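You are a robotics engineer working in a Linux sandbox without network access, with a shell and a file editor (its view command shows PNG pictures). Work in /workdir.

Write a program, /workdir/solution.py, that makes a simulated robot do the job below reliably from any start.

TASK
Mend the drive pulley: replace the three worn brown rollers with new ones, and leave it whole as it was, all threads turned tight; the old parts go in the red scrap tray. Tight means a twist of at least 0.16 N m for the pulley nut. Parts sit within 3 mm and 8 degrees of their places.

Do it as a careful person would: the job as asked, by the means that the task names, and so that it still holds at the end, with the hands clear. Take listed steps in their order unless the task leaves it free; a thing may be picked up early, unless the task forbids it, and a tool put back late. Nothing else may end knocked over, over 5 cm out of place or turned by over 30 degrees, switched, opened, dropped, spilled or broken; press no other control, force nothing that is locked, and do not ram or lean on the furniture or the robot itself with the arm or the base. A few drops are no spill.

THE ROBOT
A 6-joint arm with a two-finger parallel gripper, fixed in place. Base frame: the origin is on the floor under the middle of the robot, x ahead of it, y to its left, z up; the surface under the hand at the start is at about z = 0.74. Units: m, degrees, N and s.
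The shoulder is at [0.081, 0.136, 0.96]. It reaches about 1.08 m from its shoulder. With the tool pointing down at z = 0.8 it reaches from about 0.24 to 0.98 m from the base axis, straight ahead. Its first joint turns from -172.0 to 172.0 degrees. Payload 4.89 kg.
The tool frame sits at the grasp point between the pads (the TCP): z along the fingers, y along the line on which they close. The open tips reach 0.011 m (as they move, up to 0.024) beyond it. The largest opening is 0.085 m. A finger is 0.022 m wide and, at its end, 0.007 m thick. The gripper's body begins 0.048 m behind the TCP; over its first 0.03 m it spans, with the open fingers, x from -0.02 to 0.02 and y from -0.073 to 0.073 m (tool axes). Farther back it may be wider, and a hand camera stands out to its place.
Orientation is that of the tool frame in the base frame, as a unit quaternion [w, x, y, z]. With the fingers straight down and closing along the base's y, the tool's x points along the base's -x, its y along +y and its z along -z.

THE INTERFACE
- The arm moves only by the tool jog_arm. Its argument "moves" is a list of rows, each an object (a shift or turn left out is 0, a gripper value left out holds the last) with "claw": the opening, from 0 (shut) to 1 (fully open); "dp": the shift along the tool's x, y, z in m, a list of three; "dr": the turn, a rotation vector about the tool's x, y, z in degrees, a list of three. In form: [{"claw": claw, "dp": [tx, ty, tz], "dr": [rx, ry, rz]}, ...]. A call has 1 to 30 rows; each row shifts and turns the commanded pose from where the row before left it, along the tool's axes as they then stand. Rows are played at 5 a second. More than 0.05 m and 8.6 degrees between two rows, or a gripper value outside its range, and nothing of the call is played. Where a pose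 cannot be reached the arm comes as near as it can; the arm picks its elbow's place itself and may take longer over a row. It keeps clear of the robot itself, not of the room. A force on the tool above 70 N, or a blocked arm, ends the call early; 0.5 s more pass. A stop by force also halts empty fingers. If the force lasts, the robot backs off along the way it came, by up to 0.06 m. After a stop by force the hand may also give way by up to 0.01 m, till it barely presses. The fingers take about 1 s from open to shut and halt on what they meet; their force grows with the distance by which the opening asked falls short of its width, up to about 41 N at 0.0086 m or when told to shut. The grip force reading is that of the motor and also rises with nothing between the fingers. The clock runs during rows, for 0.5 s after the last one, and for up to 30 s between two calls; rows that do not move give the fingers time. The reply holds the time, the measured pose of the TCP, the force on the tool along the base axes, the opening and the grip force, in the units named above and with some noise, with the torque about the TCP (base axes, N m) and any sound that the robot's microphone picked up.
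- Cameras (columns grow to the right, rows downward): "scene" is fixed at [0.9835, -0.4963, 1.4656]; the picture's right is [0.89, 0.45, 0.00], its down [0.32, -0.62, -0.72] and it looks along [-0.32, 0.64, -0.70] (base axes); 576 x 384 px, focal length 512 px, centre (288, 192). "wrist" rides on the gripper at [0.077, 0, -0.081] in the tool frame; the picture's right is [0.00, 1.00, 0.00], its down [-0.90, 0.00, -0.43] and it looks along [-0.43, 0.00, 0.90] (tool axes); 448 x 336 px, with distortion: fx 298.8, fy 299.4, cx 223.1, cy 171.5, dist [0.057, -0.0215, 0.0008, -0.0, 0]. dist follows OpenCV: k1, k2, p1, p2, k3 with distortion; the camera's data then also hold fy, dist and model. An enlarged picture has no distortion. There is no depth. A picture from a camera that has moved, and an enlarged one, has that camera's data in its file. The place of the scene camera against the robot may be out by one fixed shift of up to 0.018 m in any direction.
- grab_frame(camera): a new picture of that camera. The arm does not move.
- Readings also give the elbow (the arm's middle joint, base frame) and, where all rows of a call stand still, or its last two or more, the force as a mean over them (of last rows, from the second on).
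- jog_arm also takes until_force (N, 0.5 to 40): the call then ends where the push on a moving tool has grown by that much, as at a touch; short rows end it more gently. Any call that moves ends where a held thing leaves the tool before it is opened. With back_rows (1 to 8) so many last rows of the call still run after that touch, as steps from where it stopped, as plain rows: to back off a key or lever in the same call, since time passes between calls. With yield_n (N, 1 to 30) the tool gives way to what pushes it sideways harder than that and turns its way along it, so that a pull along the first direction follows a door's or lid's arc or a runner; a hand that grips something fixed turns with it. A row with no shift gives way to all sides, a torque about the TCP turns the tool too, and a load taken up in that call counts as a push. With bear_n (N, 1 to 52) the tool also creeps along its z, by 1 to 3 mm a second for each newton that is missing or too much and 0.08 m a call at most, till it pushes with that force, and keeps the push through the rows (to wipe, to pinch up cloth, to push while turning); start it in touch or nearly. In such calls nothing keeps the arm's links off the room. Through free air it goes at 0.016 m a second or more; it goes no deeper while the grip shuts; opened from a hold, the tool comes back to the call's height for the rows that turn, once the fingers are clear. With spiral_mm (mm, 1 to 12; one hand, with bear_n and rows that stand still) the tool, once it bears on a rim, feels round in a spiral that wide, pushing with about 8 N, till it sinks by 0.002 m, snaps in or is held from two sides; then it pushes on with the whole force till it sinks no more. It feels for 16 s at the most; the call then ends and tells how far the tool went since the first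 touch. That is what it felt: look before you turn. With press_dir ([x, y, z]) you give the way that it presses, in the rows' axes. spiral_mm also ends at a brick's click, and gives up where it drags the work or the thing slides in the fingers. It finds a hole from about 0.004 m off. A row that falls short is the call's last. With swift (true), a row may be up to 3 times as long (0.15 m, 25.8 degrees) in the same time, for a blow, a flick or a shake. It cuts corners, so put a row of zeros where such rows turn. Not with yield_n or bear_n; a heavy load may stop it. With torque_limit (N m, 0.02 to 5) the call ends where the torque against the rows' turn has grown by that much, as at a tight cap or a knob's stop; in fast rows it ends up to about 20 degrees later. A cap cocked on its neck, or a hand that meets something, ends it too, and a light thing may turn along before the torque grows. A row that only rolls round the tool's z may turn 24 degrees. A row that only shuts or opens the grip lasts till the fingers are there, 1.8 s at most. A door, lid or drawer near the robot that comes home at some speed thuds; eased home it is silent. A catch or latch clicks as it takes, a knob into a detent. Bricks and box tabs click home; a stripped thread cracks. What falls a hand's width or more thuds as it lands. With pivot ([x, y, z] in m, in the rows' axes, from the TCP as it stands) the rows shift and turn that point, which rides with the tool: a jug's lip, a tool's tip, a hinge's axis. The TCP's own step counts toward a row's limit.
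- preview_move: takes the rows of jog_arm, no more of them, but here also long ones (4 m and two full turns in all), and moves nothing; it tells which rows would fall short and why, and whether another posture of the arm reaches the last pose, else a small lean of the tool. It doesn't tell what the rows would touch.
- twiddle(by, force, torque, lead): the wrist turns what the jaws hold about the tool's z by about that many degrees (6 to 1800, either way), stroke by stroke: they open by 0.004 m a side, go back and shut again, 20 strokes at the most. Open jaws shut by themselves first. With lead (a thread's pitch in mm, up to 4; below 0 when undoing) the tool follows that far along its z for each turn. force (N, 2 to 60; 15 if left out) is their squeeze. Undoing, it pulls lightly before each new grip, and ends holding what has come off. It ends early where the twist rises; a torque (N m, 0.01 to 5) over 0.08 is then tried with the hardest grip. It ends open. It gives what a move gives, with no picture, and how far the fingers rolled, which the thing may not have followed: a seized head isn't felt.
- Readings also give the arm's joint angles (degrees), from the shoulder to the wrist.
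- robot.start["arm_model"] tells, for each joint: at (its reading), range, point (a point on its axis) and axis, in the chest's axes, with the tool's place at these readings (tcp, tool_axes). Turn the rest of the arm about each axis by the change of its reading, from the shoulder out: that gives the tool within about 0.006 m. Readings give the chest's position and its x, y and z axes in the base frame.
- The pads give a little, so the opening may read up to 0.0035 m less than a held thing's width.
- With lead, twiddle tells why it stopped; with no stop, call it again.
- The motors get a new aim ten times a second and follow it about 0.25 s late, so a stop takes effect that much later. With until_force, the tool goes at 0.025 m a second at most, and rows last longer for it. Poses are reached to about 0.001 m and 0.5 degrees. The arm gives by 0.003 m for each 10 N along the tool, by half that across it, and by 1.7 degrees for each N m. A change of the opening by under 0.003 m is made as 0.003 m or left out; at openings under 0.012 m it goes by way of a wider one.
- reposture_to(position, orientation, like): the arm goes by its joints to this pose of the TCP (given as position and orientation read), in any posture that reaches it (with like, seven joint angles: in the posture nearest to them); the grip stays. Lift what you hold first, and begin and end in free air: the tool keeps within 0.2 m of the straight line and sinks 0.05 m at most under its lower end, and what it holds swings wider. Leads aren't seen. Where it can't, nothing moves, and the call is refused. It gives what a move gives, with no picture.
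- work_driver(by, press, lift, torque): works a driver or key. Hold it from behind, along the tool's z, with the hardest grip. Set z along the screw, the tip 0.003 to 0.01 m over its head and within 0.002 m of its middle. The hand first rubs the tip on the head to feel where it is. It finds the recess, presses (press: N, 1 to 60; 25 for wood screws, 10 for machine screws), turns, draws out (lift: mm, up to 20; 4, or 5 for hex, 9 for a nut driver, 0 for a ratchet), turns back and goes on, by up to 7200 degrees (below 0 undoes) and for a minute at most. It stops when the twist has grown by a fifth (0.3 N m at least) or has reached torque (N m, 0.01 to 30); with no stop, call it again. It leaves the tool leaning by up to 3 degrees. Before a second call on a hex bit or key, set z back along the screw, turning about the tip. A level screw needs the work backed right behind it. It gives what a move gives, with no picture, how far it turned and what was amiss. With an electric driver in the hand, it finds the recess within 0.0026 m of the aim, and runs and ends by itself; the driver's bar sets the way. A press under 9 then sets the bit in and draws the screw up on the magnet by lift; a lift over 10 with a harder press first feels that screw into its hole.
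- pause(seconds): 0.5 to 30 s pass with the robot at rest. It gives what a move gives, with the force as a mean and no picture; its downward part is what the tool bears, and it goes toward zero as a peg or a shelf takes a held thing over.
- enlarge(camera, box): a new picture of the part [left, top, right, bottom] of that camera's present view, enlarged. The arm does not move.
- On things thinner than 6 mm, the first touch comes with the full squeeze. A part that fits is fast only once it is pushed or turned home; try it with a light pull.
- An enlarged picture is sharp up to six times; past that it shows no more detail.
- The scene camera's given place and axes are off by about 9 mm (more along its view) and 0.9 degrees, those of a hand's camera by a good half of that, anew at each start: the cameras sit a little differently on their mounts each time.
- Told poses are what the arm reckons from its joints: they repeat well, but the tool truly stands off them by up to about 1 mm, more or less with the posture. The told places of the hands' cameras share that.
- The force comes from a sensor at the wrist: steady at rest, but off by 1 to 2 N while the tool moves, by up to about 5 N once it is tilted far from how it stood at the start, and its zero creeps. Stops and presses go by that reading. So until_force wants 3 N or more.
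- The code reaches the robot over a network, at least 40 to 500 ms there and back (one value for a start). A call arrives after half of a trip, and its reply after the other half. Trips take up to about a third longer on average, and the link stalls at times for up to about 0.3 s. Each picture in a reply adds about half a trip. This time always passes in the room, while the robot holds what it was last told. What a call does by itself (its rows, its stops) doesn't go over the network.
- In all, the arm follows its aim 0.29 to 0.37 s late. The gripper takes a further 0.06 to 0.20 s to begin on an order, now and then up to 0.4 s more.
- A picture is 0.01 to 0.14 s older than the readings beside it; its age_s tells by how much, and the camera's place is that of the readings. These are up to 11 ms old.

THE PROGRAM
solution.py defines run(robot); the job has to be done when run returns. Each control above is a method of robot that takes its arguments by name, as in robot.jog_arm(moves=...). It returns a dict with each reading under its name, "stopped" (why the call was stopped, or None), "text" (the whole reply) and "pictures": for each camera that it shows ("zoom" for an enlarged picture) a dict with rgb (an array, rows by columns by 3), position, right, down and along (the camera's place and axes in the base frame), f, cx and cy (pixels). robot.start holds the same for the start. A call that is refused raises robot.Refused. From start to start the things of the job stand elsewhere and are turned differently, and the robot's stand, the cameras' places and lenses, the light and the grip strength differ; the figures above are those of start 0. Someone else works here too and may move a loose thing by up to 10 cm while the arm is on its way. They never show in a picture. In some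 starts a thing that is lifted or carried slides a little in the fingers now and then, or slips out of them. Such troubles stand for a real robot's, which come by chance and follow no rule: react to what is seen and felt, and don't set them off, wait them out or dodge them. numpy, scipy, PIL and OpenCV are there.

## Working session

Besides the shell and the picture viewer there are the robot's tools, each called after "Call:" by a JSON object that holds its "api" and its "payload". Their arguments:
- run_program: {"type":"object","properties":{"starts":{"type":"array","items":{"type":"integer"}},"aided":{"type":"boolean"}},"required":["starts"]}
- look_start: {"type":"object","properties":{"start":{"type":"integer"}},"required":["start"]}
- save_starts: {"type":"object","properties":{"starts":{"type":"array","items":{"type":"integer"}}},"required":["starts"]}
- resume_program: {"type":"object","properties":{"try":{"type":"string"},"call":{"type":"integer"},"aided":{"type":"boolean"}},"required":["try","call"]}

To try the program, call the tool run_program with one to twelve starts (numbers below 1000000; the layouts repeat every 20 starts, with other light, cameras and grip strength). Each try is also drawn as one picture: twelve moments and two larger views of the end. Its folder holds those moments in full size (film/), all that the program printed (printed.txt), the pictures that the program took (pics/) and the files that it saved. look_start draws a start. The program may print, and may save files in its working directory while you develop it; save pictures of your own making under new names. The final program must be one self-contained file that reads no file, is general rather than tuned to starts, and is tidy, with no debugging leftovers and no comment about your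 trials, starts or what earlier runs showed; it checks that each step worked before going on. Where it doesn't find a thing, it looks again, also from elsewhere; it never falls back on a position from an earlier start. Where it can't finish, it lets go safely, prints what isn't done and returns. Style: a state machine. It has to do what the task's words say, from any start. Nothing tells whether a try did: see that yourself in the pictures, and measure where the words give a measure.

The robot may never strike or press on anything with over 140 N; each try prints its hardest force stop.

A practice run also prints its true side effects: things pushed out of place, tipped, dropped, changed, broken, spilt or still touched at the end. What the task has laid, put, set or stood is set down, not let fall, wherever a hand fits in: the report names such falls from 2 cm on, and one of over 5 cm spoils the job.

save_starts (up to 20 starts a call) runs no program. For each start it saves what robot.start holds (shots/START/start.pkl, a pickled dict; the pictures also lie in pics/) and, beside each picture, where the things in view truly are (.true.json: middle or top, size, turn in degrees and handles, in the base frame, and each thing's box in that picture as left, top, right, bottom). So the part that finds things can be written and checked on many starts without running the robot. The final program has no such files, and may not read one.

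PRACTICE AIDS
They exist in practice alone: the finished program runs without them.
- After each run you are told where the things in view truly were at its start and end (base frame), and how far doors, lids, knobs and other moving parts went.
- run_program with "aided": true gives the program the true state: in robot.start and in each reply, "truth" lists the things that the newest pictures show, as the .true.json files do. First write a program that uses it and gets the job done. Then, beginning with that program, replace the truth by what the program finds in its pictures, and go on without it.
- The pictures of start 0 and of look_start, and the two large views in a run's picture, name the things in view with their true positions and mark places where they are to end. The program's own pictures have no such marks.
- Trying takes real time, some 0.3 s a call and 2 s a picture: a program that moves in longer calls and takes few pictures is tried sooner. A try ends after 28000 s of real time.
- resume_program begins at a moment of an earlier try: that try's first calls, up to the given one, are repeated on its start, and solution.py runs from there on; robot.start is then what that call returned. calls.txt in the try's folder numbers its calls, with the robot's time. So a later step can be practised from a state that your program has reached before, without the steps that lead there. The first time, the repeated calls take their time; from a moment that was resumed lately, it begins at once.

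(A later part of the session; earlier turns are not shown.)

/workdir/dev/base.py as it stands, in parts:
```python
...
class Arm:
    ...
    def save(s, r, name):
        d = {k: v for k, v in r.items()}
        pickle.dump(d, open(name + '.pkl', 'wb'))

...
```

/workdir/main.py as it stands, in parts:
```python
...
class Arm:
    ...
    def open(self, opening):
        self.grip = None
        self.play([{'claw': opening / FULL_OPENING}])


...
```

```bash
cd /workdir; cat src/c_vision.py
```

```text
# ------------------------------------------------------------------------------------------------------------ vision

ON_A_LEVEL = (6, 6, 0, 0, 0, 10)            # how far a pose may be off: shifts and turns along x, y and z
LYING = (6, 6, 3, 3, 3, 10)
ANYWHERE = (6, 6, 15, 12, 12, 12)
FAINT, SEEN, SURE = 0.4, 0.65, 0.8          # coverage needed of a thing where it is expected, elsewhere, beyond doubt
TINGE = 0.15                                # the least share of a thing's place in a picture that shows its colour
STRIKING = 0.15                             # the score from which a spot is worth a look wherever it lies


def tones(rgb):
    """Warmth and greenness, which do not depend on the brightness."""
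    return np.log(np.maximum(rgb, 0) + 4.0) @ np.array([[1.0, -1.0], [0.0, 2.0], [-1.0, -1.0]])


def likeness(rgb, colour):
    """1 where the colour is within the given ranges, falling to 0 outside them."""
    low, high = np.transpose(colour)
    tone = tones(rgb)
    return np.exp(-(np.maximum(np.maximum(low - tone, tone - high), 0) ** 2).sum(-1) / 0.12 ** 2)


def gradients(rgb, blur):
    image = cv2.GaussianBlur(np.sqrt(np.maximum(rgb, 0)), (0, 0), blur)
    return [cv2.Sobel(image, cv2.CV_32F, dx, 1 - dx, scale=1 / 8) for dx in (1, 0)]


def grain(gx, gy):
    """The size of gradient that the camera's noise explains."""
    return max(0.04, 2.5 * float(np.percentile(np.sqrt((gx ** 2 + gy ** 2).sum(-1)), 30)))


def direction_field(rgb, blur):
    """Per pixel a complex number: twice the angle of the edge's normal, with a size near 1 where the edge is clear."""
    gx, gy = gradients(rgb, blur)
    return ((gx + 1j * gy) ** 2).sum(-1) / ((gx ** 2 + gy ** 2).sum(-1) + (1.5 * grain(gx, gy)) ** 2)


def sample(image, pixels, how=cv2.INTER_LINEAR):
    return cv2.remap(image, pixels[..., 0].astype(np.float32), pixels[..., 1].astype(np.float32), how,
                     borderMode=cv2.BORDER_REPLICATE)


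class Shot:
    """A picture without distortion, the pose of its camera, and the fingers that were in front of it."""

    def __init__(self, picture, camera, hand):
        self.rgb = picture['rgb'].astype(np.float32)
        self.f, self.centre = picture['f'], np.array([picture['cx'], picture['cy']]) - 0.5
        self.size = np.array(self.rgb.shape[1::-1])
        self.camera, self.hand = camera, hand
        self.gx, self.gy = gradients(self.rgb, 0.8)
        self.grain = grain(self.gx, self.gy)

    def project(self, points, fix=Pose()):
        local = (self.camera * fix).inverse().apply(points)
        return self.centre + self.f * local[..., :2] / np.maximum(local[..., 2:], 1.0)

    def scale(self, point):
        """Pixels for each mm at that point."""
        return self.f / length(point - self.camera.p)

    def on_level(self, pixel, height):
        ray = self.camera.R @ np.append((pixel - self.centre) / self.f, 1.0)
        return self.camera.p + ray * (height - self.camera.p[2]) / ray[2]

    def shows(self, points, hiders=Shape(), fix=Pose()):
        pixels = self.project(points, fix)
        inside = np.all((pixels > 2) & (pixels < self.size - 3), -1)
        return inside & ~(self.hand + hiders).hides(points, (self.camera * fix).p)

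    def outline(self, shape, pose, hiders, fix=Pose()):
        """The shape's visible edge points, with their pixels and their normals in the picture; crowds are thinned."""
        points, tangents = shape.outline(pose.inverse().apply((self.camera * fix).p))
        pixels = self.project(pose.apply(points), fix)
        run = self.project(pose.apply(points + 0.1 * tangents), fix) - pixels
        size = np.linalg.norm(run, axis=1)
        keep = self.shows(pose.apply(points), hiders, fix) & (size > 0.04 * self.scale(pose.p))
        keep[keep] = ~np.triu(cdist(pixels[keep], pixels[keep]) < self.scale(pose.p), 1).any(0)
        return points[keep], pixels[keep], run[keep, ::-1] * (1, -1) / size[keep, None]

    def edges(self, pixels, normals, reach):
        """For each pixel, how far along its normal the likeliest edge lies; nan where there is none."""
        if not len(pixels):
            return np.zeros(0)
        steps = np.arange(-reach - 0.25, reach + 0.3, 0.25)
        tangents = normals[:, ::-1] * (1, -1)
        lanes = [(pixels + side * tangents)[:, None] + steps[:, None] * normals[:, None] for side in (-1.5, 0, 1.5)]
        gx, gy = (sum(sample(image, lane, cv2.INTER_CUBIC) for lane in lanes) / 3 for image in (self.gx, self.gy))
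        nx, ny = normals.T[:, :, None, None]
        strength = np.sqrt(np.maximum(((gx * nx + gy * ny) ** 2 - 2 * (gx * ny - gy * nx) ** 2).sum(-1), 0))
        middle = strength[:, 1:-1]
        peaks = (middle > strength[:, :-2]) & (middle >= strength[:, 2:]) & (middle > self.grain)
        merit = peaks * np.sqrt(middle) * np.exp(-(steps[1:-1] / reach) ** 2)
        return np.where(peaks.any(1), steps[1:-1][merit.argmax(1)], np.nan)

    def coverage(self, shape, pose, hiders=Shape()):
        """The share of the shape's visible edges that the picture bears out."""
        _, pixels, normals = self.outline(shape, pose, hiders)
        offsets = self.edges(pixels, normals, max(1.25, 0.35 * self.scale(pose.p)))
        return np.isfinite(offsets).sum() / max(len(offsets), 24)

    def colour_share(self, kind, pose, hiders=Shape()):
        """How much of the thing's place in the picture has the kind's colour."""
        steps = np.linspace(-0.7, 0.7, 9) * kind.radius
        points = pose.p + np.array([a * self.camera.x + b * self.camera.y for a in steps for b in steps])
        points += np.outer(np.ones(len(points)), unit(self.camera.p - pose.p) * kind.half)
        points = points[self.shows(points, hiders)]
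        if not len(points):
            return 0.0
        return float(likeness(sample(self.rgb, self.project(points)[None]), kind.colour).mean())

    def flatten(self, centre, half, cell):
        """The picture laid on the level plane through centre: colours, places, and which of them are seen."""
        steps = np.arange(-half, half + cell / 2, cell)
        places = centre + np.stack([*np.meshgrid(steps, steps), np.zeros((len(steps),) * 2)], -1)
        image = cv2.GaussianBlur(self.rgb, (0, 0), max(0.5, 0.4 * cell * self.scale(centre)))
        seen = self.shows(places.reshape(-1, 3)).reshape(places.shape[:2])
        return sample(image, self.project(places)), places, seen


def spots(shot, kind, centre, half, count):
    """Scores and places of the roundish patches of the kind's size and colour on the level plane through centre."""
    image, places, seen = shot.flatten(centre, half, kind.radius / 6)
    offsets = np.arange(-12, 13) / 6
    offsets = offsets + 1j * offsets[:, None]
    radii = np.abs(offsets)

    def mean(values, mask, weights=1.0):
        return cv2.filter2D(values.astype(np.float32), -1, mask * weights / mask.sum(), borderType=cv2.BORDER_CONSTANT)

    like = (likeness(image, kind.colour) + (kind is WORN) * likeness(image, BRASS)) * seen
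    field = direction_field(image, 0.8) * seen
    patch = mean(like, radii < 0.8) - 0.5 * mean(like, (radii > 1.5) & (radii < 2))
    rim, doubled = (radii > 0.6) & (radii < 1.35), np.exp(2j * np.angle(offsets))
    roundness = mean(field.real, rim, doubled.real) + mean(field.imag, rim, doubled.imag)
    score = np.maximum(patch, 0) * np.maximum(roundness, 0)
    peaks = (score == cv2.dilate(score, np.ones((9, 9), np.uint8))) & (score > 0.01)
    return sorted(zip(score[peaks], places[peaks]), key=lambda spot: -spot[0])[:count]


def slide(shot, shape, poses, span, hiders):
    """Slide each pose on its level by up to span to where it suits the picture; yield how well, and the new pose."""
    reach = span * shot.scale(poses[0].p)
    step = max(1.0, reach / 12)
    field = direction_field(shot.rgb, max(1.0, 0.6 * step))
    field = np.dstack([field.real, field.imag])
    steps = np.arange(-reach, reach + step / 2, step)
    shifts = np.stack(np.meshgrid(steps, steps), -1).reshape(-1, 2)
    for pose in poses:
        _, pixels, normals = shot.outline(shape, pose, hiders)
        if not len(pixels):
            yield 0.0, pose
            continue
        doubled = (normals[:, 0] + 1j * normals[:, 1]) ** 2
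        values = sample(field, pixels + shifts[:, None])
        scores = (values[..., 0] @ doubled.real + values[..., 1] @ doubled.imag) / (len(pixels) + 20)
        yield scores.max(), Pose(shot.on_level(shot.project(pose.p) + shifts[scores.argmax()], pose.p[2]), pose.R)


def sweep(shot, shape, poses, span, hiders=Shape()):
    """The poses so slid, the best suited first."""
    return [pose for _, pose in sorted(slide(shot, shape, poses, span, hiders), key=lambda result: -result[0])]


def fit(shots, shape, pose, spread, hiders=Shape(), axes=np.eye(3), starts=None):
    """Fit the shape's edges to the shots and return its pose and a correction of the camera's pose.

    spread tells how far the pose may be off: three shifts and three turns along the given axes, and six more for the
    camera if that is to be corrected too.  starts gives, for each shot, the pose at which to look for edges first.
    """
    prior = np.maximum(spread, 1e-3) ** -2.0
    change = np.zeros(len(spread))

    def model(values):
        fix = Pose(values[6:9], turn(values[9:])) if len(values) > 6 else Pose()
        return pose.moved(axes @ values[:3]).turned(axes @ values[3:6]), fix

    def residuals(values):
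        part, fix = model(values)
        return np.concatenate([((shot.project(part.apply(points), fix) - targets) * normals).sum(1)
                               for shot, points, targets, normals in matches])

    for reach in (2, 3, 2.5, 2, 1.5) if starts else (5, 4, 3, 2, 1.5):
        part, fix = model(change)
        matches = []
        for shot, start in zip(shots, starts or [part] * len(shots)):
            points, pixels, normals = shot.outline(shape, start, hiders, fix)
            offsets = shot.edges(pixels, normals, reach)
            found = np.isfinite(offsets)
            matches.append((shot, points[found], (pixels + offsets[:, None] * normals)[found], normals[found]))
        starts = None
        errors = residuals(change)
        slopes = np.column_stack([residuals(change + 0.01 * e) - errors for e in np.eye(len(change))]) / 0.01
        weights = np.ones(len(errors))
        for _ in range(5):
            weighted = slopes.T * weights / 2.0 ** 2
            step = -np.linalg.solve(weighted @ slopes + np.diag(prior), weighted @ errors + prior * change)
            weights = 1 / (1 + ((errors + slopes @ step) / (0.35 * reach)) ** 2)
        change += step
    return model(change)


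def match(shot, shape, poses, span, spread, hiders=Shape(), axes=np.eye(3)):
    """The coverage and the pose of the best fit that begins near one of the poses."""
    fits = [fit([shot], shape, pose, spread, hiders, axes)[0] for pose in sweep(shot, shape, poses, span, hiders)[:3]]
    return max(((shot.coverage(shape, pose, hiders), pose) for pose in fits), key=lambda result: result[0])


def match_turned(shot, kind, pose, span, spread, hiders=Shape(), axes=np.eye(3)):
    """The same for a thing near that pose, however it is turned about its own axis."""
    rough = sweep(shot, kind.shape, [pose], span, hiders)[0]
    poses = [Pose(rough.p, rough.R @ R) for R in spins(kind)]
    return match(shot, kind.shape, poses, min(span, 4), spread, hiders, axes)


def match_afar(shot, kind, pose, span, spread):
    """The same for a thing whose distance from the camera is not known well."""
    pose = match_turned(shot, kind, pose, span, spread)[1]
    sight = unit(pose.p - shot.camera.p)
    fits = [match(shot, kind.shape, [pose.moved(sight * farther)], 3, spread) for farther in range(-28, 29, 4)]
    return match_turned(shot, kind, max(fits, key=lambda result: result[0])[1], 3, spread)


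def match_both(first, second, kind, pose, hiders):
    """The lesser coverage and the pose of a thing found in the first shot; in doubt, all its turns are tried."""
    shots, shape = (first, second), kind.shape

    def joint(starts):
        both = fit(shots, shape, starts[0], ANYWHERE, hiders, starts=starts)[0]
        return [match(shot, shape, [both], 1, (1, 1, 0, 0, 0, 0), hiders)[0] for shot in shots], both

    fits = [joint([pose, match(second, shape, [pose], 10, LYING, hiders)[1]])]
    if min(fits[0][0]) < SURE and kind.radius < 20:
        poses = [Pose(pose.p, R) for R in all_turns(kind)]
        pairs = zip(slide(first, shape, poses, 6, hiders), slide(second, shape, poses, 10, hiders))
        pairs = sorted(pairs, key=lambda pair: -pair[0][0] - pair[1][0])
        fits += [joint([one, other]) for (_, one), (_, other) in pairs[:4]]
        fits = [joint([sweep(shot, shape, [rough], 2, hiders)[0] for shot in shots]) for _, rough in fits]
    coverages, pose = max(fits, key=lambda result: sum(result[0]))
    return min(coverages), pose


def match_known(shot, kind, pose, span, spread, hiders):
    """The same for a part that is expected at that pose; the coverage is 0 if what lies there has another colour."""
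    coverage, pose = match(shot, kind.shape, [pose], span, spread, hiders)
    return coverage * (shot.colour_share(kind, pose) > TINGE), pose


class Mat:
    """A map of where the work mat round the pulley is bare, known by its prevailing, cool colour."""
    CELL = 3.0

    def __init__(self, shots, centre):
        flats = [shot.flatten(centre, 390, self.CELL) for shot in shots]
        self.places = flats[0][1]
        self.radii = self.distances(centre)
        near = np.vstack([tones(image)[seen & (self.radii > 90) & (self.radii < 200)] for image, _, seen in flats])
        counts, *bins = np.histogram2d(*near.T, 50, [(-0.7, 0.2), (-0.35, 0.55)])
        peak = np.unravel_index(cv2.GaussianBlur(counts, (0, 0), 2).argmax(), counts.shape)
        tone = np.array([edges[i] + 0.009 for edges, i in zip(bins, peak)])
        bare = np.any([seen & (np.linalg.norm(tones(image) - tone, axis=-1) < 0.12) for image, _, seen in flats], 0)
        bare = (cv2.medianBlur(bare.astype(np.uint8), 5) > 0) & (self.radii > 90)
        patches = cv2.connectedComponents(bare.astype(np.uint8))[1]
        self.bare = bare & np.isin(patches, patches[bare & (self.radii < 130)])
        hull = cv2.convexHull(cv2.findNonZero((self.bare | (self.radii < 90)).astype(np.uint8)))
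        self.outside = self.depth(cv2.fillConvexPoly(np.ones(bare.shape, np.uint8), hull, 0))
        self.border = (self.outside > 0) & (self.depth(~self.bare) < 30)

    def depth(self, mask):
        """For each place, how far it lies inside the mask."""
        return self.CELL * cv2.distanceTransform(mask.astype(np.uint8), cv2.DIST_L2, 5)

    def distances(self, place):
        return np.linalg.norm(level(self.places - place), axis=-1)

    def near(self, place):
        distances = self.distances(place)
        return self.outside.flat[distances.argmin()] + distances.min() < 75

    def block(self, place, radius):
        self.bare &= self.distances(place) > radius

    def free_places(self, need, filled):
        """Places with that much room beside the filled circles: first those near the pulley, the robot, and no edge."""
        free = self.radii < 385
        for place, radius in filled:
            free &= self.distances(place) > radius
        cost = self.radii + 4 * np.maximum(max(need, 40) + 15 - self.depth(free & self.bare), 0)
        cost += np.maximum(self.distances(np.zeros(3)) - 820, 0)
        fits = self.depth(free & (self.bare | self.border)) > need
        return self.places[fits][np.argsort(cost[fits])]
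```

```bash
cd /workdir; cat src/e_job.py
```

```text
# ----------------------------------------------------------------------------------------------------------- the job

HIGH, LOW, TRAVEL = 320.0, 160.0, 136.0     # heights of the TCP over the bench: overview, close view, carrying
TRIES = 15                                  # at one step
SETBACKS = 6                                # bumps and failed checks in all


@dataclass(eq=False)
class Part:
    kind: Kind
    pose: Pose = None           # where it was last seen or set down
    seat: Pose = None           # its place on the pulley
    seated: bool = False
    spot: np.ndarray = None     # the place on the mat that is kept for it
    doubts: tuple = ()          # places where it seemed to lie, but was not confirmed or not got


@dataclass(eq=False)
class Step:
    part: Part
    goal: str                   # 'mat', 'tray' or 'pulley'
    tries: int = 0
    misses: tuple = ()          # the tool's poses in which it did not get the part, or not set it down

    def __str__(self):
        return f'{self.part.kind.name} to the {self.goal}'


@dataclass
class Hold:
    tool: Pose
    cost: float = 0.0
    width: float = 0.0          # of the part between the fingers
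    opening: float = 0.0
    aside: float = None         # if the part cannot be fitted from this hold: the tilt at which it is set down anew


def sits(pose, seat):
    return length(pose.p - seat.p) < 3 and length(np.cross(pose.z, seat.z)) < math.sin(math.radians(7))


def holds_on(kind, pose):
    """The ways to take a part: as it is fitted, or so as to bring it nearer or to topple it the right way up."""
    def hold(y, z, tilt, width, depth):
        tool = Pose.from_axes(pose.p, y, z).turned(y * tilt)
        return tool.moved(-tool.z * (tip_reach(width) - depth))

    if kind.rolls:
        axes = [(y, unit(y * y[2] - Z)) for y in (pose.z, -pose.z)]
    else:
        z = pose.z if kind.two_way and pose.z[2] < 0 else -pose.z
        z = -Z if angle_between(z, -Z) < 6 else z
        axes = [(unit(np.cross(z, pose.R @ bearing(spin))), z) for spin in np.arange(90, 450, kind.period or 30)]
    for y, z in axes if misfit(kind, pose.z) < (40 if kind.radius < 20 else 65) else ():
        for tilt in 0, 15, -15, 28, -28:
            tool = hold(y, z, tilt, kind.width, kind.depth - (0 if kind.rolls else abs(tilt) / 7))
            yield Hold(tool, 15 * abs(tilt), kind.width, kind.opening, None if kind.rolls else tilt or None)
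    if kind.radius < 20:
        across = unit(np.cross(Z, pose.z))
        for y in (across, -across) if abs(pose.z[2]) < 0.9 else map(bearing, range(0, 360, 30)):
            for tilt, aside in (0, 0), (25, 25), (-25, -25), (-25, 45), (0, 48), (45, -25):
                after = misfit(kind, turn(y * (aside - tilt)) @ pose.z)
                if after < topple_angle(kind) - 8 or 90 < after < misfit(kind, pose.z) - 65:
                    tool = hold(y, -Z, tilt, 2 * kind.radius, 1.5)
                    yield Hold(tool, 300 + 2 * abs(tilt) + 3 * after, 2 * kind.radius, 2 * kind.radius + 9, aside)


def makeshift_holds(kind, pose):
    """Holds of any turn and depth, good only for getting a small part out of a tight place."""
    surface = join(ring(kind.radius, height) for height in np.linspace(-kind.half, kind.half, 11)).at(pose).points
    square = Pose.from_axes(pose.p, unit(level(pose.z) + 0.01 * X), -Z)
    for yaw, lean, tilt in product(range(0, 360, 15), (0, 12, -12), (0, 20, -20)):
        tool = Pose(pose.p, square.R @ turn(Z * yaw) @ turn(X * lean + Y * tilt))
        x, y, z = tool.inverse().apply(surface).T
        width, skew = np.ptp(y), abs(wrap(angle_between(tool.y, pose.z), 90))
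        places = list(product((0, 5, -5), (1.5, -1, -3.5)))
        if abs(tool.y @ pose.z) > 0.9:          # its flat ends may also be pinched with a corner of the fingers
            places += product((10, -10, 14, -14), (1.5, -1, -3.5, -5))
        for shift, depth in places:
            out_of_reach = width - np.ptp(np.append(y[(abs(x - shift) < 10) & (z < depth - 1.5)], 0))
            if out_of_reach < 2.5 and skew < 35:
                cost = 600 + 150 * out_of_reach + 5 * skew + 8 * abs(shift) - 15 * depth + 2 * math.hypot(lean, tilt)
                place = tool.moved(tool.x * shift - tool.z * (tip_reach(width) - depth))
                yield Hold(place, cost, width, width + 4, 0.0)


class Job:
    """The state machine: each state is a method that does one thing, checks it, and returns the next state."""

    def __init__(self, robot):
        self.robot = robot
        self.arm = Arm(robot)
        self.eyes = Eyes(robot, self.arm)
        self.bench = BENCH
        self.pulley = None
        self.mat = None
        self.overviews = []
        self.nut, self.spacer, self.plate, self.tray = (Part(kind) for kind in (NUT, SPACER, PLATE, TRAY))
        self.parts = [self.nut, self.spacer, self.plate, self.tray]
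        self.rollers, self.scrapped = [], []    # those that belong in the pulley, and those that are in the tray
        self.steps = [Step(part, 'mat') for part in (self.nut, self.spacer, self.plate)]
        self.stages = [('open the pulley', self.inspect), ('change the rollers', self.check_rollers),
                       ('close the pulley and tighten its nut', self.check_all)]    # each ends with a check
        self.setbacks = 0
        self.threaded = True                    # the nut is on its thread
        self.tightness = 0.0                    # the twist that it has borne
        self.first_shot = None                  # the shot in which the present part was found
        self.hold = None                        # how it is taken
        self.held = None                        # its pose in the tool's frame
        self.aim = None                         # the tool's pose for setting it down
        self.idle_push = 0.0                    # the force reading with nothing touched

    def run(self):
        state = self.find_pulley
        while state:
            try:
                state = state()
            except Slipped:
                state = self.after_slip
            except Bumped:
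                state = self.after_bump
            except (Stuck, self.robot.Refused) as reason:
                state = self.when_stuck(reason)

    @property
    def step(self):
        return self.steps[0]

    @property
    def part(self):
        return self.steps[0].part

    def count_try(self):
        self.step.tries += 1
        if self.step.tries > TRIES:
            raise Stuck(f'too many tries at bringing the {self.step}')

    def count_setback(self, what):
        self.setbacks += 1
        if self.setbacks > SETBACKS:
            raise Stuck(what)

    # ------------------------------------------------------------------------------------------------- what is where

    def look(self, target, height, half, roll=None, slant=8.0):
        """Go to that height over the target and take a shot of it."""
        roll = np.clip(roll_of(self.arm.pose), -100, 100) if roll is None else roll
        view = self.eyes.viewpoint(target, self.bench + height, roll, slant)
        self.arm.travel(view, self.bench + TRAVEL, opening=FULL_OPENING, settle=True)
        return self.eyes.wrist(target, half)

    def surroundings(self, part):
        """The solids of all known things but this one."""
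        others = [other.kind.shape.at(other.pose) for other in self.parts if other is not part and other.pose]
        return join([HOUSING.at(self.pulley), *others]).plain()

    def pockets(self):
        """The poses of rollers in the six pockets."""
        return [Pose.from_axes(self.pulley.p + POCKET_RADIUS * out + POCKET_HEIGHT * Z, Z, np.cross(Z, out))
                for out in map(bearing, self.pulley.yaw + np.arange(0, 360, 60))]

    def in_pocket(self, pose):
        return any(sits(pose, pocket) for pocket in self.pockets())

    def over_pulley(self, place, margin=0.0):
        return length(level(place - self.pulley.p)) < RIM_RADIUS + margin

    def in_tray(self, place):
        return np.all(np.abs(self.tray.pose.inverse().apply(place)) < (60, 50, 25))

    def ruled_out(self, place, part):
        """Whether another small part is known to be at that place, or this one has thrice been sought there in vain."""
        others = [other for other in self.parts
                  if other is not part and other.pose and max(other.kind.radius, part.kind.radius) < 20]
        taken = any(length((other.pose.p - place) * (1, 1, other.kind is not part.kind)) < 11 for other in others)
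        return taken or sum(length(level(place - doubt)) < 30 for doubt in part.doubts) > 2

    def free_spot(self, part):
        others = [other for other in self.parts if other is not part]
        filled = [(other.pose.p, 1.4 * other.kind.radius) for other in others if other.pose]
        filled += [(other.spot, 1.4 * other.kind.radius) for other in others if other.spot is not None]
        for place in self.mat.free_places(part.kind.radius + 8, filled):
            if within_reach(tool_pose(place + Z * 60, 0)):
                return place
        raise Stuck(f'there is no room on the mat for the {part.kind.name}')

    def hints(self, part, shots, centre, half):
        """Places where the shots show something like the part, the likeliest first."""
        kind, found = part.kind, []
        for shot in shots:
            found += spots(shot, kind, np.append(centre[:2], self.bench + kind.half + 4), half, 8)
            if part is not self.tray and self.over_pulley(centre, half):
                floor = PLATE.seat - 4.7 if self.plate.seated else POCKET_HEIGHT if kind.radius < 20 else RIM_TOP + 10
                found += spots(shot, kind, self.pulley.p + Z * (floor + kind.half + 4), RIM_RADIUS + kind.radius, 8)
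        places = []
        for score, place in sorted(found, key=lambda spot: -spot[0]):
            new = all(length(place - other) > 1.5 * kind.radius for other in places) and not self.ruled_out(place, part)
            on_top, within = place[2] > self.bench + 30, self.over_pulley(place)
            if new and on_top == within and (self.mat.near(place) or score > STRIKING):
                places.append(place)
        return places

    def sightings(self, part):
        """Places to look at for the part, each with the height to look from: where it was, then wherever it seems."""
        centre = part.pose.p if part.pose else self.pulley.p
        if part.pose:
            yield centre, TRAVEL if part.kind.radius < 20 else LOW + 36
        else:
            yield from ((place, HIGH) for place in self.hints(part, self.overviews, centre, 360)[:2])
        tried = []
        for roll, half in (0, 140), (0, 400), (120, 400), (-120, 400), (None, 500):
            shot = self.eyes.scene() if roll is None else self.look(centre, HIGH, half, roll, 20)
            places = [place for place in self.hints(part, [shot], centre, half)
                      if all(length(place - other) > 12 for other in tried)][:3]
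            tried += places
            yield from ((place, HIGH) for place in places)

    def candidates(self, part, shot, place):
        """Coverage, pose and shot for each thing near that place that may be the part."""
        kind, hiders = part.kind, self.surroundings(part)
        if part.pose and length(part.pose.p - place) < 1:
            yield *match_turned(shot, kind, part.pose, 5, ON_A_LEVEL, hiders), shot
        for spot in self.hints(part, [shot], place, kind.radius + 30)[:2]:
            close = self.eyes.wrist(spot, 1.4 * kind.radius + 10)
            for pocket in self.pockets() if kind.rolls else ():
                if length(level(pocket.p - spot)) < 10:
                    yield *match(close, kind.shape, [pocket], 2, ON_A_LEVEL, hiders), close
            floors = spot[2] - kind.half - np.array([4, 13] if kind.rolls and self.over_pulley(spot) else [4])
            ways = (resting_turns(kind), LYING), (leaning_turns(kind), ANYWHERE)
            for floor, (turns, spread) in product(floors, ways):
                poses = [Pose(close.on_level(close.project(spot), floor + rest_height(kind, R)), R) for R in turns]
                coverage, pose = match(close, kind.shape, poses, 4 + kind.radius / 4, spread, hiders)
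                if coverage > FAINT:
                    yield *match_turned(close, kind, pose, 2, spread, hiders), close

    def recognise(self, part, shot, place):
        """If the part shows near that place, note its pose and return the shot that shows it best."""
        best = 0, None, None
        for coverage, pose, close in self.candidates(part, shot, place):
            in_pulley = part.kind.rolls and self.over_pulley(pose.p)    # there its colour tells more than its edges
            least, tinge = (SEEN - 0.1, 2 * TINGE) if in_pulley else (SEEN, TINGE)
            alike = coverage > max(least, best[0]) and close.colour_share(part.kind, pose) > tinge
            if alike and not self.ruled_out(pose.p, part):
                best = coverage + 0.1, pose, close
                if coverage > SURE:
                    break
        if best[1]:
            self.note(part, best[1])
        return best[2]

    def find(self, part, roll=None):
        """Look for the part until it is seen, note its pose, and return the shot."""
        for place, height in self.sightings(part):
            shot = self.recognise(part, self.look(place, height, part.kind.radius + 35, roll), place)
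            if shot:
                return shot
        if part.doubts:
            part.doubts = ()
            return self.find(part, roll)
        raise Stuck(f'the {part.kind.name} is nowhere to be seen')

    def look_into_tray(self):
        """Find the tray and the scrapped rollers in it, and return those that do not show there."""
        shot = self.find(self.tray)
        places = [place for _, place in spots(shot, WORN, self.tray.pose.p + Z * TRAY_FLOOR, 60, len(self.scrapped))]
        return [roller for roller in self.scrapped
                if not any(self.recognise(roller, shot, place) for place in [roller.pose.p, *places])]

    def note(self, part, pose):
        """Take the pose as the part's, turned as nearly like its last one as its symmetry allows."""
        period = part.kind.period
        if part.pose and period:
            options = [Pose(pose.p, pose.R @ turn(Z * spin)) for spin in np.arange(0, 360, period)]
            pose = min(options, key=lambda option: angle_between(option.x, part.pose.x))
        if part is self.tray:
            for roller in self.scrapped:
                roller.pose = pose * part.pose.inverse() * roller.pose
        part.pose = pose

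    def feel_top(self):
        """Touch the top of the nut, and tell how much higher it is than expected."""
        touch = tool_pose(self.pulley.p + Z * (NUT.seat + NUT.half + tip_reach(0)), 0)
        self.arm.travel(touch.moved(Z * 22), self.bench + TRAVEL, opening=0)
        left = self.arm.feel(touch, 10, force=3.0)
        self.arm.move(touch.moved(Z * 25))
< truncated lines 287-506 >
...n(held.z[1]) if kind.rolls and self.arm.width < kind.width + 1.5 else held.z * (1, 0, 1)
        self.held = held.moved(-Y * held.p[1]).turned(swing(held.z, axis))
        return True

    def comes_free(self):
        """Lift the held part gently out of a tight place; if it sticks, let go of it."""
        if self.arm.play([{'dp': (Z @ self.arm.pose.R * 0.003).tolist()}] * 5, until_force=15.0):
            return True
        self.arm.open(max(self.hold.opening, self.arm.width + 4))
        return False

    def grasp(self):
        part, tool = self.part, self.hold.tool
        self.line_up(tool, self.hold.opening)
        left = self.arm.feel(tool, 0) or 0.0
        deep = left < (2.5 if part.seated else 3.5)
        shallow = not deep and not part.seated and self.step.misses and left < rest_height(part.kind, part.pose.R)
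        if (deep or shallow) and self.close_on_part():
            if part is self.nut and self.threaded:
                return self.unscrew if self.step.goal == 'mat' else self.screw_on
            if part.seated or not self.over_pulley(tool.p) or self.comes_free():
                return self.set_aside if shallow and self.hold.aside is None else self.carry
        self.step.misses += (tool,)
        if not self.over_pulley(part.pose.p):
            part.doubts += (part.pose.p,)
        if part.kind.rolls and len(self.step.misses) > 1:
            part.seated = False
        self.arm.move(self.hover(tool))
        return self.locate

    # ------------------------------------------------------------------------------------------------- setting it down

    @property
    def goal(self):
        """Where the held part goes next."""
        return self.step.goal if self.hold.aside is None or self.step.goal == 'tray' else 'aside'

    def holds_at_seat(self):
        """The ways to bring the held part into its seat: one for each turn that its symmetry allows."""
        kind, seat = self.part.kind, self.part.seat
        for spin in np.arange(0, 360, 180 if kind.rolls else kind.period or 30):
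            if kind.period:
                tool = Pose(seat.p, seat.R @ turn(Z * spin) @ self.held.R.T)
            else:
                tool = Pose.from_axes(seat.p, turn(Z * spin) @ (seat.z if kind.rolls else Y), -Z)
            axis = tool.R @ self.held.z
            tool = tool.turned(swing(axis, seat.z * np.sign(axis @ seat.z)))
            yield Hold(tool.moved(-tool.R @ self.held.p), 150 if kind is PLATE and spin else 0)

    def holds_over(self, floor, tilts):
        """The ways to set the held part on that place."""
        for yaw in range(0, 360, 30):
            for tilt in tilts:
                R = Pose.from_axes(floor, bearing(yaw), -Z).R @ turn(Y * tilt)
                middle = floor + Z * rest_height(self.part.kind, R @ self.held.R)
                yield Hold(Pose(middle - R @ self.held.p, R), 10 * abs(tilt))

    def place_in_tray(self):
        """The nearest place on the tray's floor that is clear of what lies there and of what the hand has met."""
        self.look_into_tray()
        filled = [roller.pose.p for roller in self.scrapped] + [miss.p for miss in self.step.misses]

        def merit(place):
            return min([30] + [length(level(place - other)) for other in filled]) - length(place - SHOULDER) / 100

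        places = [self.tray.pose.apply(np.array([x, y, 0.0])) for x in (-32, 0, 32) for y in (-18, 18)]
        return np.append(max(places, key=merit)[:2], self.bench + TRAY_FLOOR)

    def carry(self):
        """Lift the part clear and bring it over its goal."""
        part, here = self.part, self.arm.pose
        part.seated = False
        if here.p[2] < self.bench + TRAVEL - 3:
            self.arm.move(drawn_in(here.raised_to(self.bench + TRAVEL + 2)))
        if self.goal == 'pulley':
            holds = self.holds_at_seat()
        elif self.goal == 'tray':
            holds = self.holds_over(self.place_in_tray(), range(-30, 31, 10))
        else:
            part.spot = self.free_spot(part) if part.spot is None else part.spot
            holds = self.holds_over(part.spot, [self.hold.aside or 0])
        roll = -ROLL_LIMIT if part is self.nut and self.goal == 'pulley' else 0.0
        self.aim = self.roomiest(holds, self.arm.width + 5, roll).tool
        over = self.aim.moved(-self.aim.z * 28)
        if self.goal == 'pulley' and not part.kind.rolls:
            over = self.aim.moved(Z * (SHAFT_TOP + 8 + part.kind.half - part.kind.seat))
        self.arm.travel(over, self.bench + TRAVEL, settle=True)
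        return self.align if self.goal == 'pulley' else self.set_down

    def set_aside(self):
        """Have the held part set on the mat, to be taken anew."""
        self.hold.aside = 0.0
        return self.carry

    def align(self):
        """See how the part sits in the fingers, where it may have slid, and line it up with its seat."""
        kind, tool = self.part.kind, self.arm.pose
        expected, hiders = tool * self.held, self.surroundings(self.part)
        shot = self.eyes.wrist(expected.p, kind.radius + 12)
        coverage, pose = match(shot, kind.shape, [expected], 1, (0.7, 0.4, 0.3, 0.3, 0.5, 2), hiders, tool.R)
        for slide in () if kind.rolls else (0, 3, 6):
            other = match_turned(shot, kind, expected.moved(tool.z * slide), 6, (4, 0.5, 3, 1, 10, 5), hiders, tool.R)
            if other[0] > coverage + 0.04:
                coverage, pose = other
        if coverage > FAINT:
            self.held = tool.inverse() * pose
        if misfit(kind, pose.z) > 8 or coverage < SEEN - 0.1 and not kind.rolls:
            return self.set_aside
        self.aim = min((hold.tool for hold in self.holds_at_seat()), key=lambda aim: angle_between(aim.x, self.aim.x))
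        return self.start_nut if kind is NUT else self.fit_in

    def feel_for_seat(self, aim, beyond, slack, force):
        """Lower the held part, shifting and turning it a little where it lands early; return the aim that fits."""
        for x, y, spin in (0, 0, 0), (0, 1, 1), (0, -1, -1), (1, 0, 2), (-1, 0, -2), (2, 0, 0), (-2, 0, 0):
            self.idle_push = self.arm.push
            tool = aim.moved(0.9 * level(x * aim.x + y * aim.y)).turned(Z * spin)
            left = self.arm.feel(tool, beyond, force, -Z)
            if left is not None and left < slack:
                return tool
            self.arm.move(self.arm.pose.moved(Z * 6))
        return None

    def fit_in(self):
        kind = self.part.kind
        if self.feel_for_seat(self.aim, 7, 4.0 if kind.rolls else 2.2, 4.5 if kind.rolls else 7.0):
            return self.release
        return self.set_aside

    def set_down(self):
        part = self.part
        left = self.arm.feel(self.aim, 8, 4.5)
        if left is not None and left < 8:
            return self.release
        self.count_try()
        self.arm.shut()
        if self.goal == 'tray':
            self.step.misses += (self.aim,)
        else:
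            self.mat.block(part.spot, part.kind.radius + 10)
            part.spot = None
        return self.carry

    def release(self):
        """Let go, draw back, and see that the part lies where it should."""
        part, kind, goal = self.part, self.part.kind, self.goal
        part.pose = self.arm.pose * self.held
        self.arm.open(self.arm.width + (4.5 if goal == 'pulley' and kind.rolls else 9))
        self.arm.move(self.hover(self.arm.pose), settle=True)
        if goal == 'aside':
            return self.locate
        shot = self.eyes.wrist(part.pose.p, kind.radius + 14)
        expected = part.pose.raised_to((self.aim * self.held).p[2])
        coverage, pose = match_known(shot, kind, expected, 6, (4, 4, 0, 2, 2, 6), self.surroundings(part))
        if coverage > FAINT:
            self.note(part, pose)
        if goal == 'pulley':
            part.seated = coverage > FAINT and sits(pose, part.seat)
            return self.step_done if part.seated else self.locate
        if goal == 'tray':
            if shot.colour_share(TRAY, part.pose) < 0.4:
                return self.locate
            self.scrapped.append(part)
        return self.step_done

    # --------------------------------------------------------------------------------------------------------- the nut

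    def stroke(self, roll, step, axis=Z, **options):
        """Turn the held nut along its thread up to that roll, and follow its pose; tell whether it got there."""
        before = roll_of(self.arm.pose)
        whole = self.arm.play(screw_rows(roll - before, step, axis), **options)
        turned = roll_of(self.arm.pose) - before
        self.nut.pose = self.nut.pose.turned(-Z * turned).moved(-Z * PITCH * turned / 360)
        return whole

    def on_thread(self):
        """Pull lightly at the held nut, and tell whether the thread holds it."""
        height = self.arm.pose.p[2]
        for pulls in range(1, 7):
            self.arm.play([{'dp': [0.0, 0.0, -0.002]}] + still(1))
            if self.arm.pose.p[2] > height + 2.5:
                break
            if self.arm.push < self.idle_push - 3.0:
                self.arm.play([{'dp': [0.0, 0.0, 0.002 * min(pulls, 2)]}])
                return True
        return False

    def leave_nut(self):
        self.arm.open(NUT.opening)
        self.arm.move(self.hover(self.arm.pose))

    def regrip(self):
        """Open, turn the hand back, and take the nut anew; tell whether it is held by its flats."""
        self.arm.open(NUT.opening)
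        self.hold = self.best_hold()
        self.arm.move(self.hold.tool)
        if self.close_on_part():
            return True
        self.arm.move(self.hover(self.hold.tool))
        return False

    def unscrew(self):
        self.stroke(-ROLL_LIMIT, 23)
        self.threaded = self.on_thread()
        if not self.threaded:
            return self.carry
        if self.nut.pose.p[2] > self.bench + SHAFT_TOP + 2 * NUT.half:
            raise Stuck('the pulley nut does not come off')
        return self.unscrew if self.regrip() else self.locate

    def start_nut(self):
        """Rest the nut on the end of the thread and turn it till the thread holds it."""
        aim, slack = self.aim.moved(Z * THREAD_LENGTH), 2.0
        for _ in range(2):
            tool = self.feel_for_seat(aim, 6, slack, 4.0)
            if not tool:
                break
            slack = self.arm.pose.p[2] - aim.p[2] - 1.5     # if it does not take, it has been lying on the shaft's tip
            pivot = self.held.p + (aim.p - tool.p) @ tool.R
            self.nut.pose = Pose(self.nut.seat.p + Z * THREAD_LENGTH, (self.arm.pose * self.held).R)
            self.arm.play([{'dp': [0.0, 0.0, 0.001]}])
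            self.stroke(ROLL_LIMIT, 8, -self.held.z, pivot=(pivot / 1000).tolist(), torque_limit=0.15)
            self.threaded = self.nut.seated = self.on_thread()
            if self.threaded:
                self.nut.pose = Pose.upright(self.nut.pose.p, self.nut.pose.yaw)
                return self.screw_on if self.regrip() else self.locate
            self.arm.move(self.arm.pose.moved(Z * 8), aim.moved(Z * 12))
        return self.set_aside

    def screw_on(self):
        gap = self.nut.pose.p[2] - self.nut.seat.p[2]
        if gap < -4:
            raise Stuck('the pulley nut turns without getting tight')
        if self.stroke(ROLL_LIMIT, 23 if gap > 2.2 else 8, torque_limit=0.1 if gap < 3 else 0.15):
            return self.screw_on if self.regrip() else self.locate
        if self.nut.pose.p[2] - self.nut.seat.p[2] < 3:
            return self.tighten
        self.count_setback('the pulley nut binds on its thread')
        self.steps.insert(0, Step(self.nut, 'mat'))
        return self.unscrew if self.regrip() else self.locate

    def tighten(self):
        """Turn on in small steps till the twist is well over the least that counts as tight."""
        if roll_of(self.arm.pose) > ROLL_LIMIT - 60 and not self.regrip():
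            return self.locate
        last = 0.0
        for _ in range(18):
            self.stroke(roll_of(self.arm.pose) + 3, 4)
            slipping = self.arm.width > self.arm.grip + 1.0
            self.tightness = min(last, self.arm.twist)
            if self.tightness > (1.3 * TIGHT if slipping else TIGHTEN_TO):
                self.leave_nut()
                return self.step_done
            last = self.arm.twist
        return self.screw_on if self.regrip() else self.locate

    # -------------------------------------------------------------------------------------------- troubles and endings

    def after_slip(self):
        """Guess where the lost part has fallen: back into its seat, or to the bench below the hand."""
        part, pose = self.part, self.arm.pose * self.held
        print(f'The {part.kind.name} has slipped out of the fingers and will be taken anew.')
        if part is self.nut and self.threaded:
            self.leave_nut()
            return self.locate
        part.seated = False
        if length(level(pose.p - part.seat.p)) < 8:
            part.pose = Pose(part.seat.p + Z * (THREAD_LENGTH if part is self.nut else 0), pose.R)
        else:
            part.pose = pose.raised_to(self.bench + rest_height(part.kind, pose.R))
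        return self.locate

    def after_bump(self):
        self.count_setback('the hand keeps meeting something on its way')
        self.arm.move(drawn_in(self.arm.pose.raised_to(max(self.arm.pose.p[2] + 20, self.bench + TRAVEL))))
        if self.arm.grip:
            return self.carry
        return self.next_step if self.mat else self.find_pulley

    def when_stuck(self, reason):
        """A worn roller that has fallen into the tray may stay there if it cannot be taken again."""
        if self.steps and self.step.goal == 'tray' and not self.arm.grip and self.in_tray(self.part.pose.p):
            self.scrapped.append(self.part)
            return self.step_done
        return self.give_up(reason)

    def clear_hand(self):
        here = self.arm.pose
        self.arm.move(drawn_in(here.raised_to(max(here.p[2], self.bench + LOW + 60))))

    def finish(self):
        self.clear_hand()
        print(f'Done: the worn rollers are in the tray, the new ones are in, and the nut has {self.tightness:.2f} N m.')

    def give_up(self, reason):
        """Say what is not done, set down what the hand holds, and take the hand away."""
        print(f'Not finished: {reason}.')
        print('Stages not done:', '; '.join(name for name, _ in self.stages))
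        print('Steps left of the first of them:', '; '.join(map(str, self.steps)) or 'its check')
        with suppress(Slipped, Bumped, Stuck, self.robot.Refused):
            if self.arm.grip and not (self.part is self.nut and self.threaded):
                self.step.goal = 'mat'
                self.carry()
                self.arm.feel(self.aim, 10, 4.5)
            if self.arm.grip:
                self.arm.open(self.arm.width + 9)
            self.clear_hand()


def run(robot):
    Job(robot).run()
```

```bash
cd /workdir; python3 - <<'E'
from PIL import Image
import glob
fs=['runs/047_start84924/pics/000_scene.png']+sorted(glob.glob('runs/047_start84924/pics/*zoom.png'))
ims=[Image.open(f).convert('RGB').resize((500,375)) for f in fs]
W=Image.new('RGB',(1500,375*3))
for i,m in enumerate(ims): W.paste(m,((i%3)*500,(i//3)*375))
W.save('dev/o.png')
E
```

```text
(no output)
```

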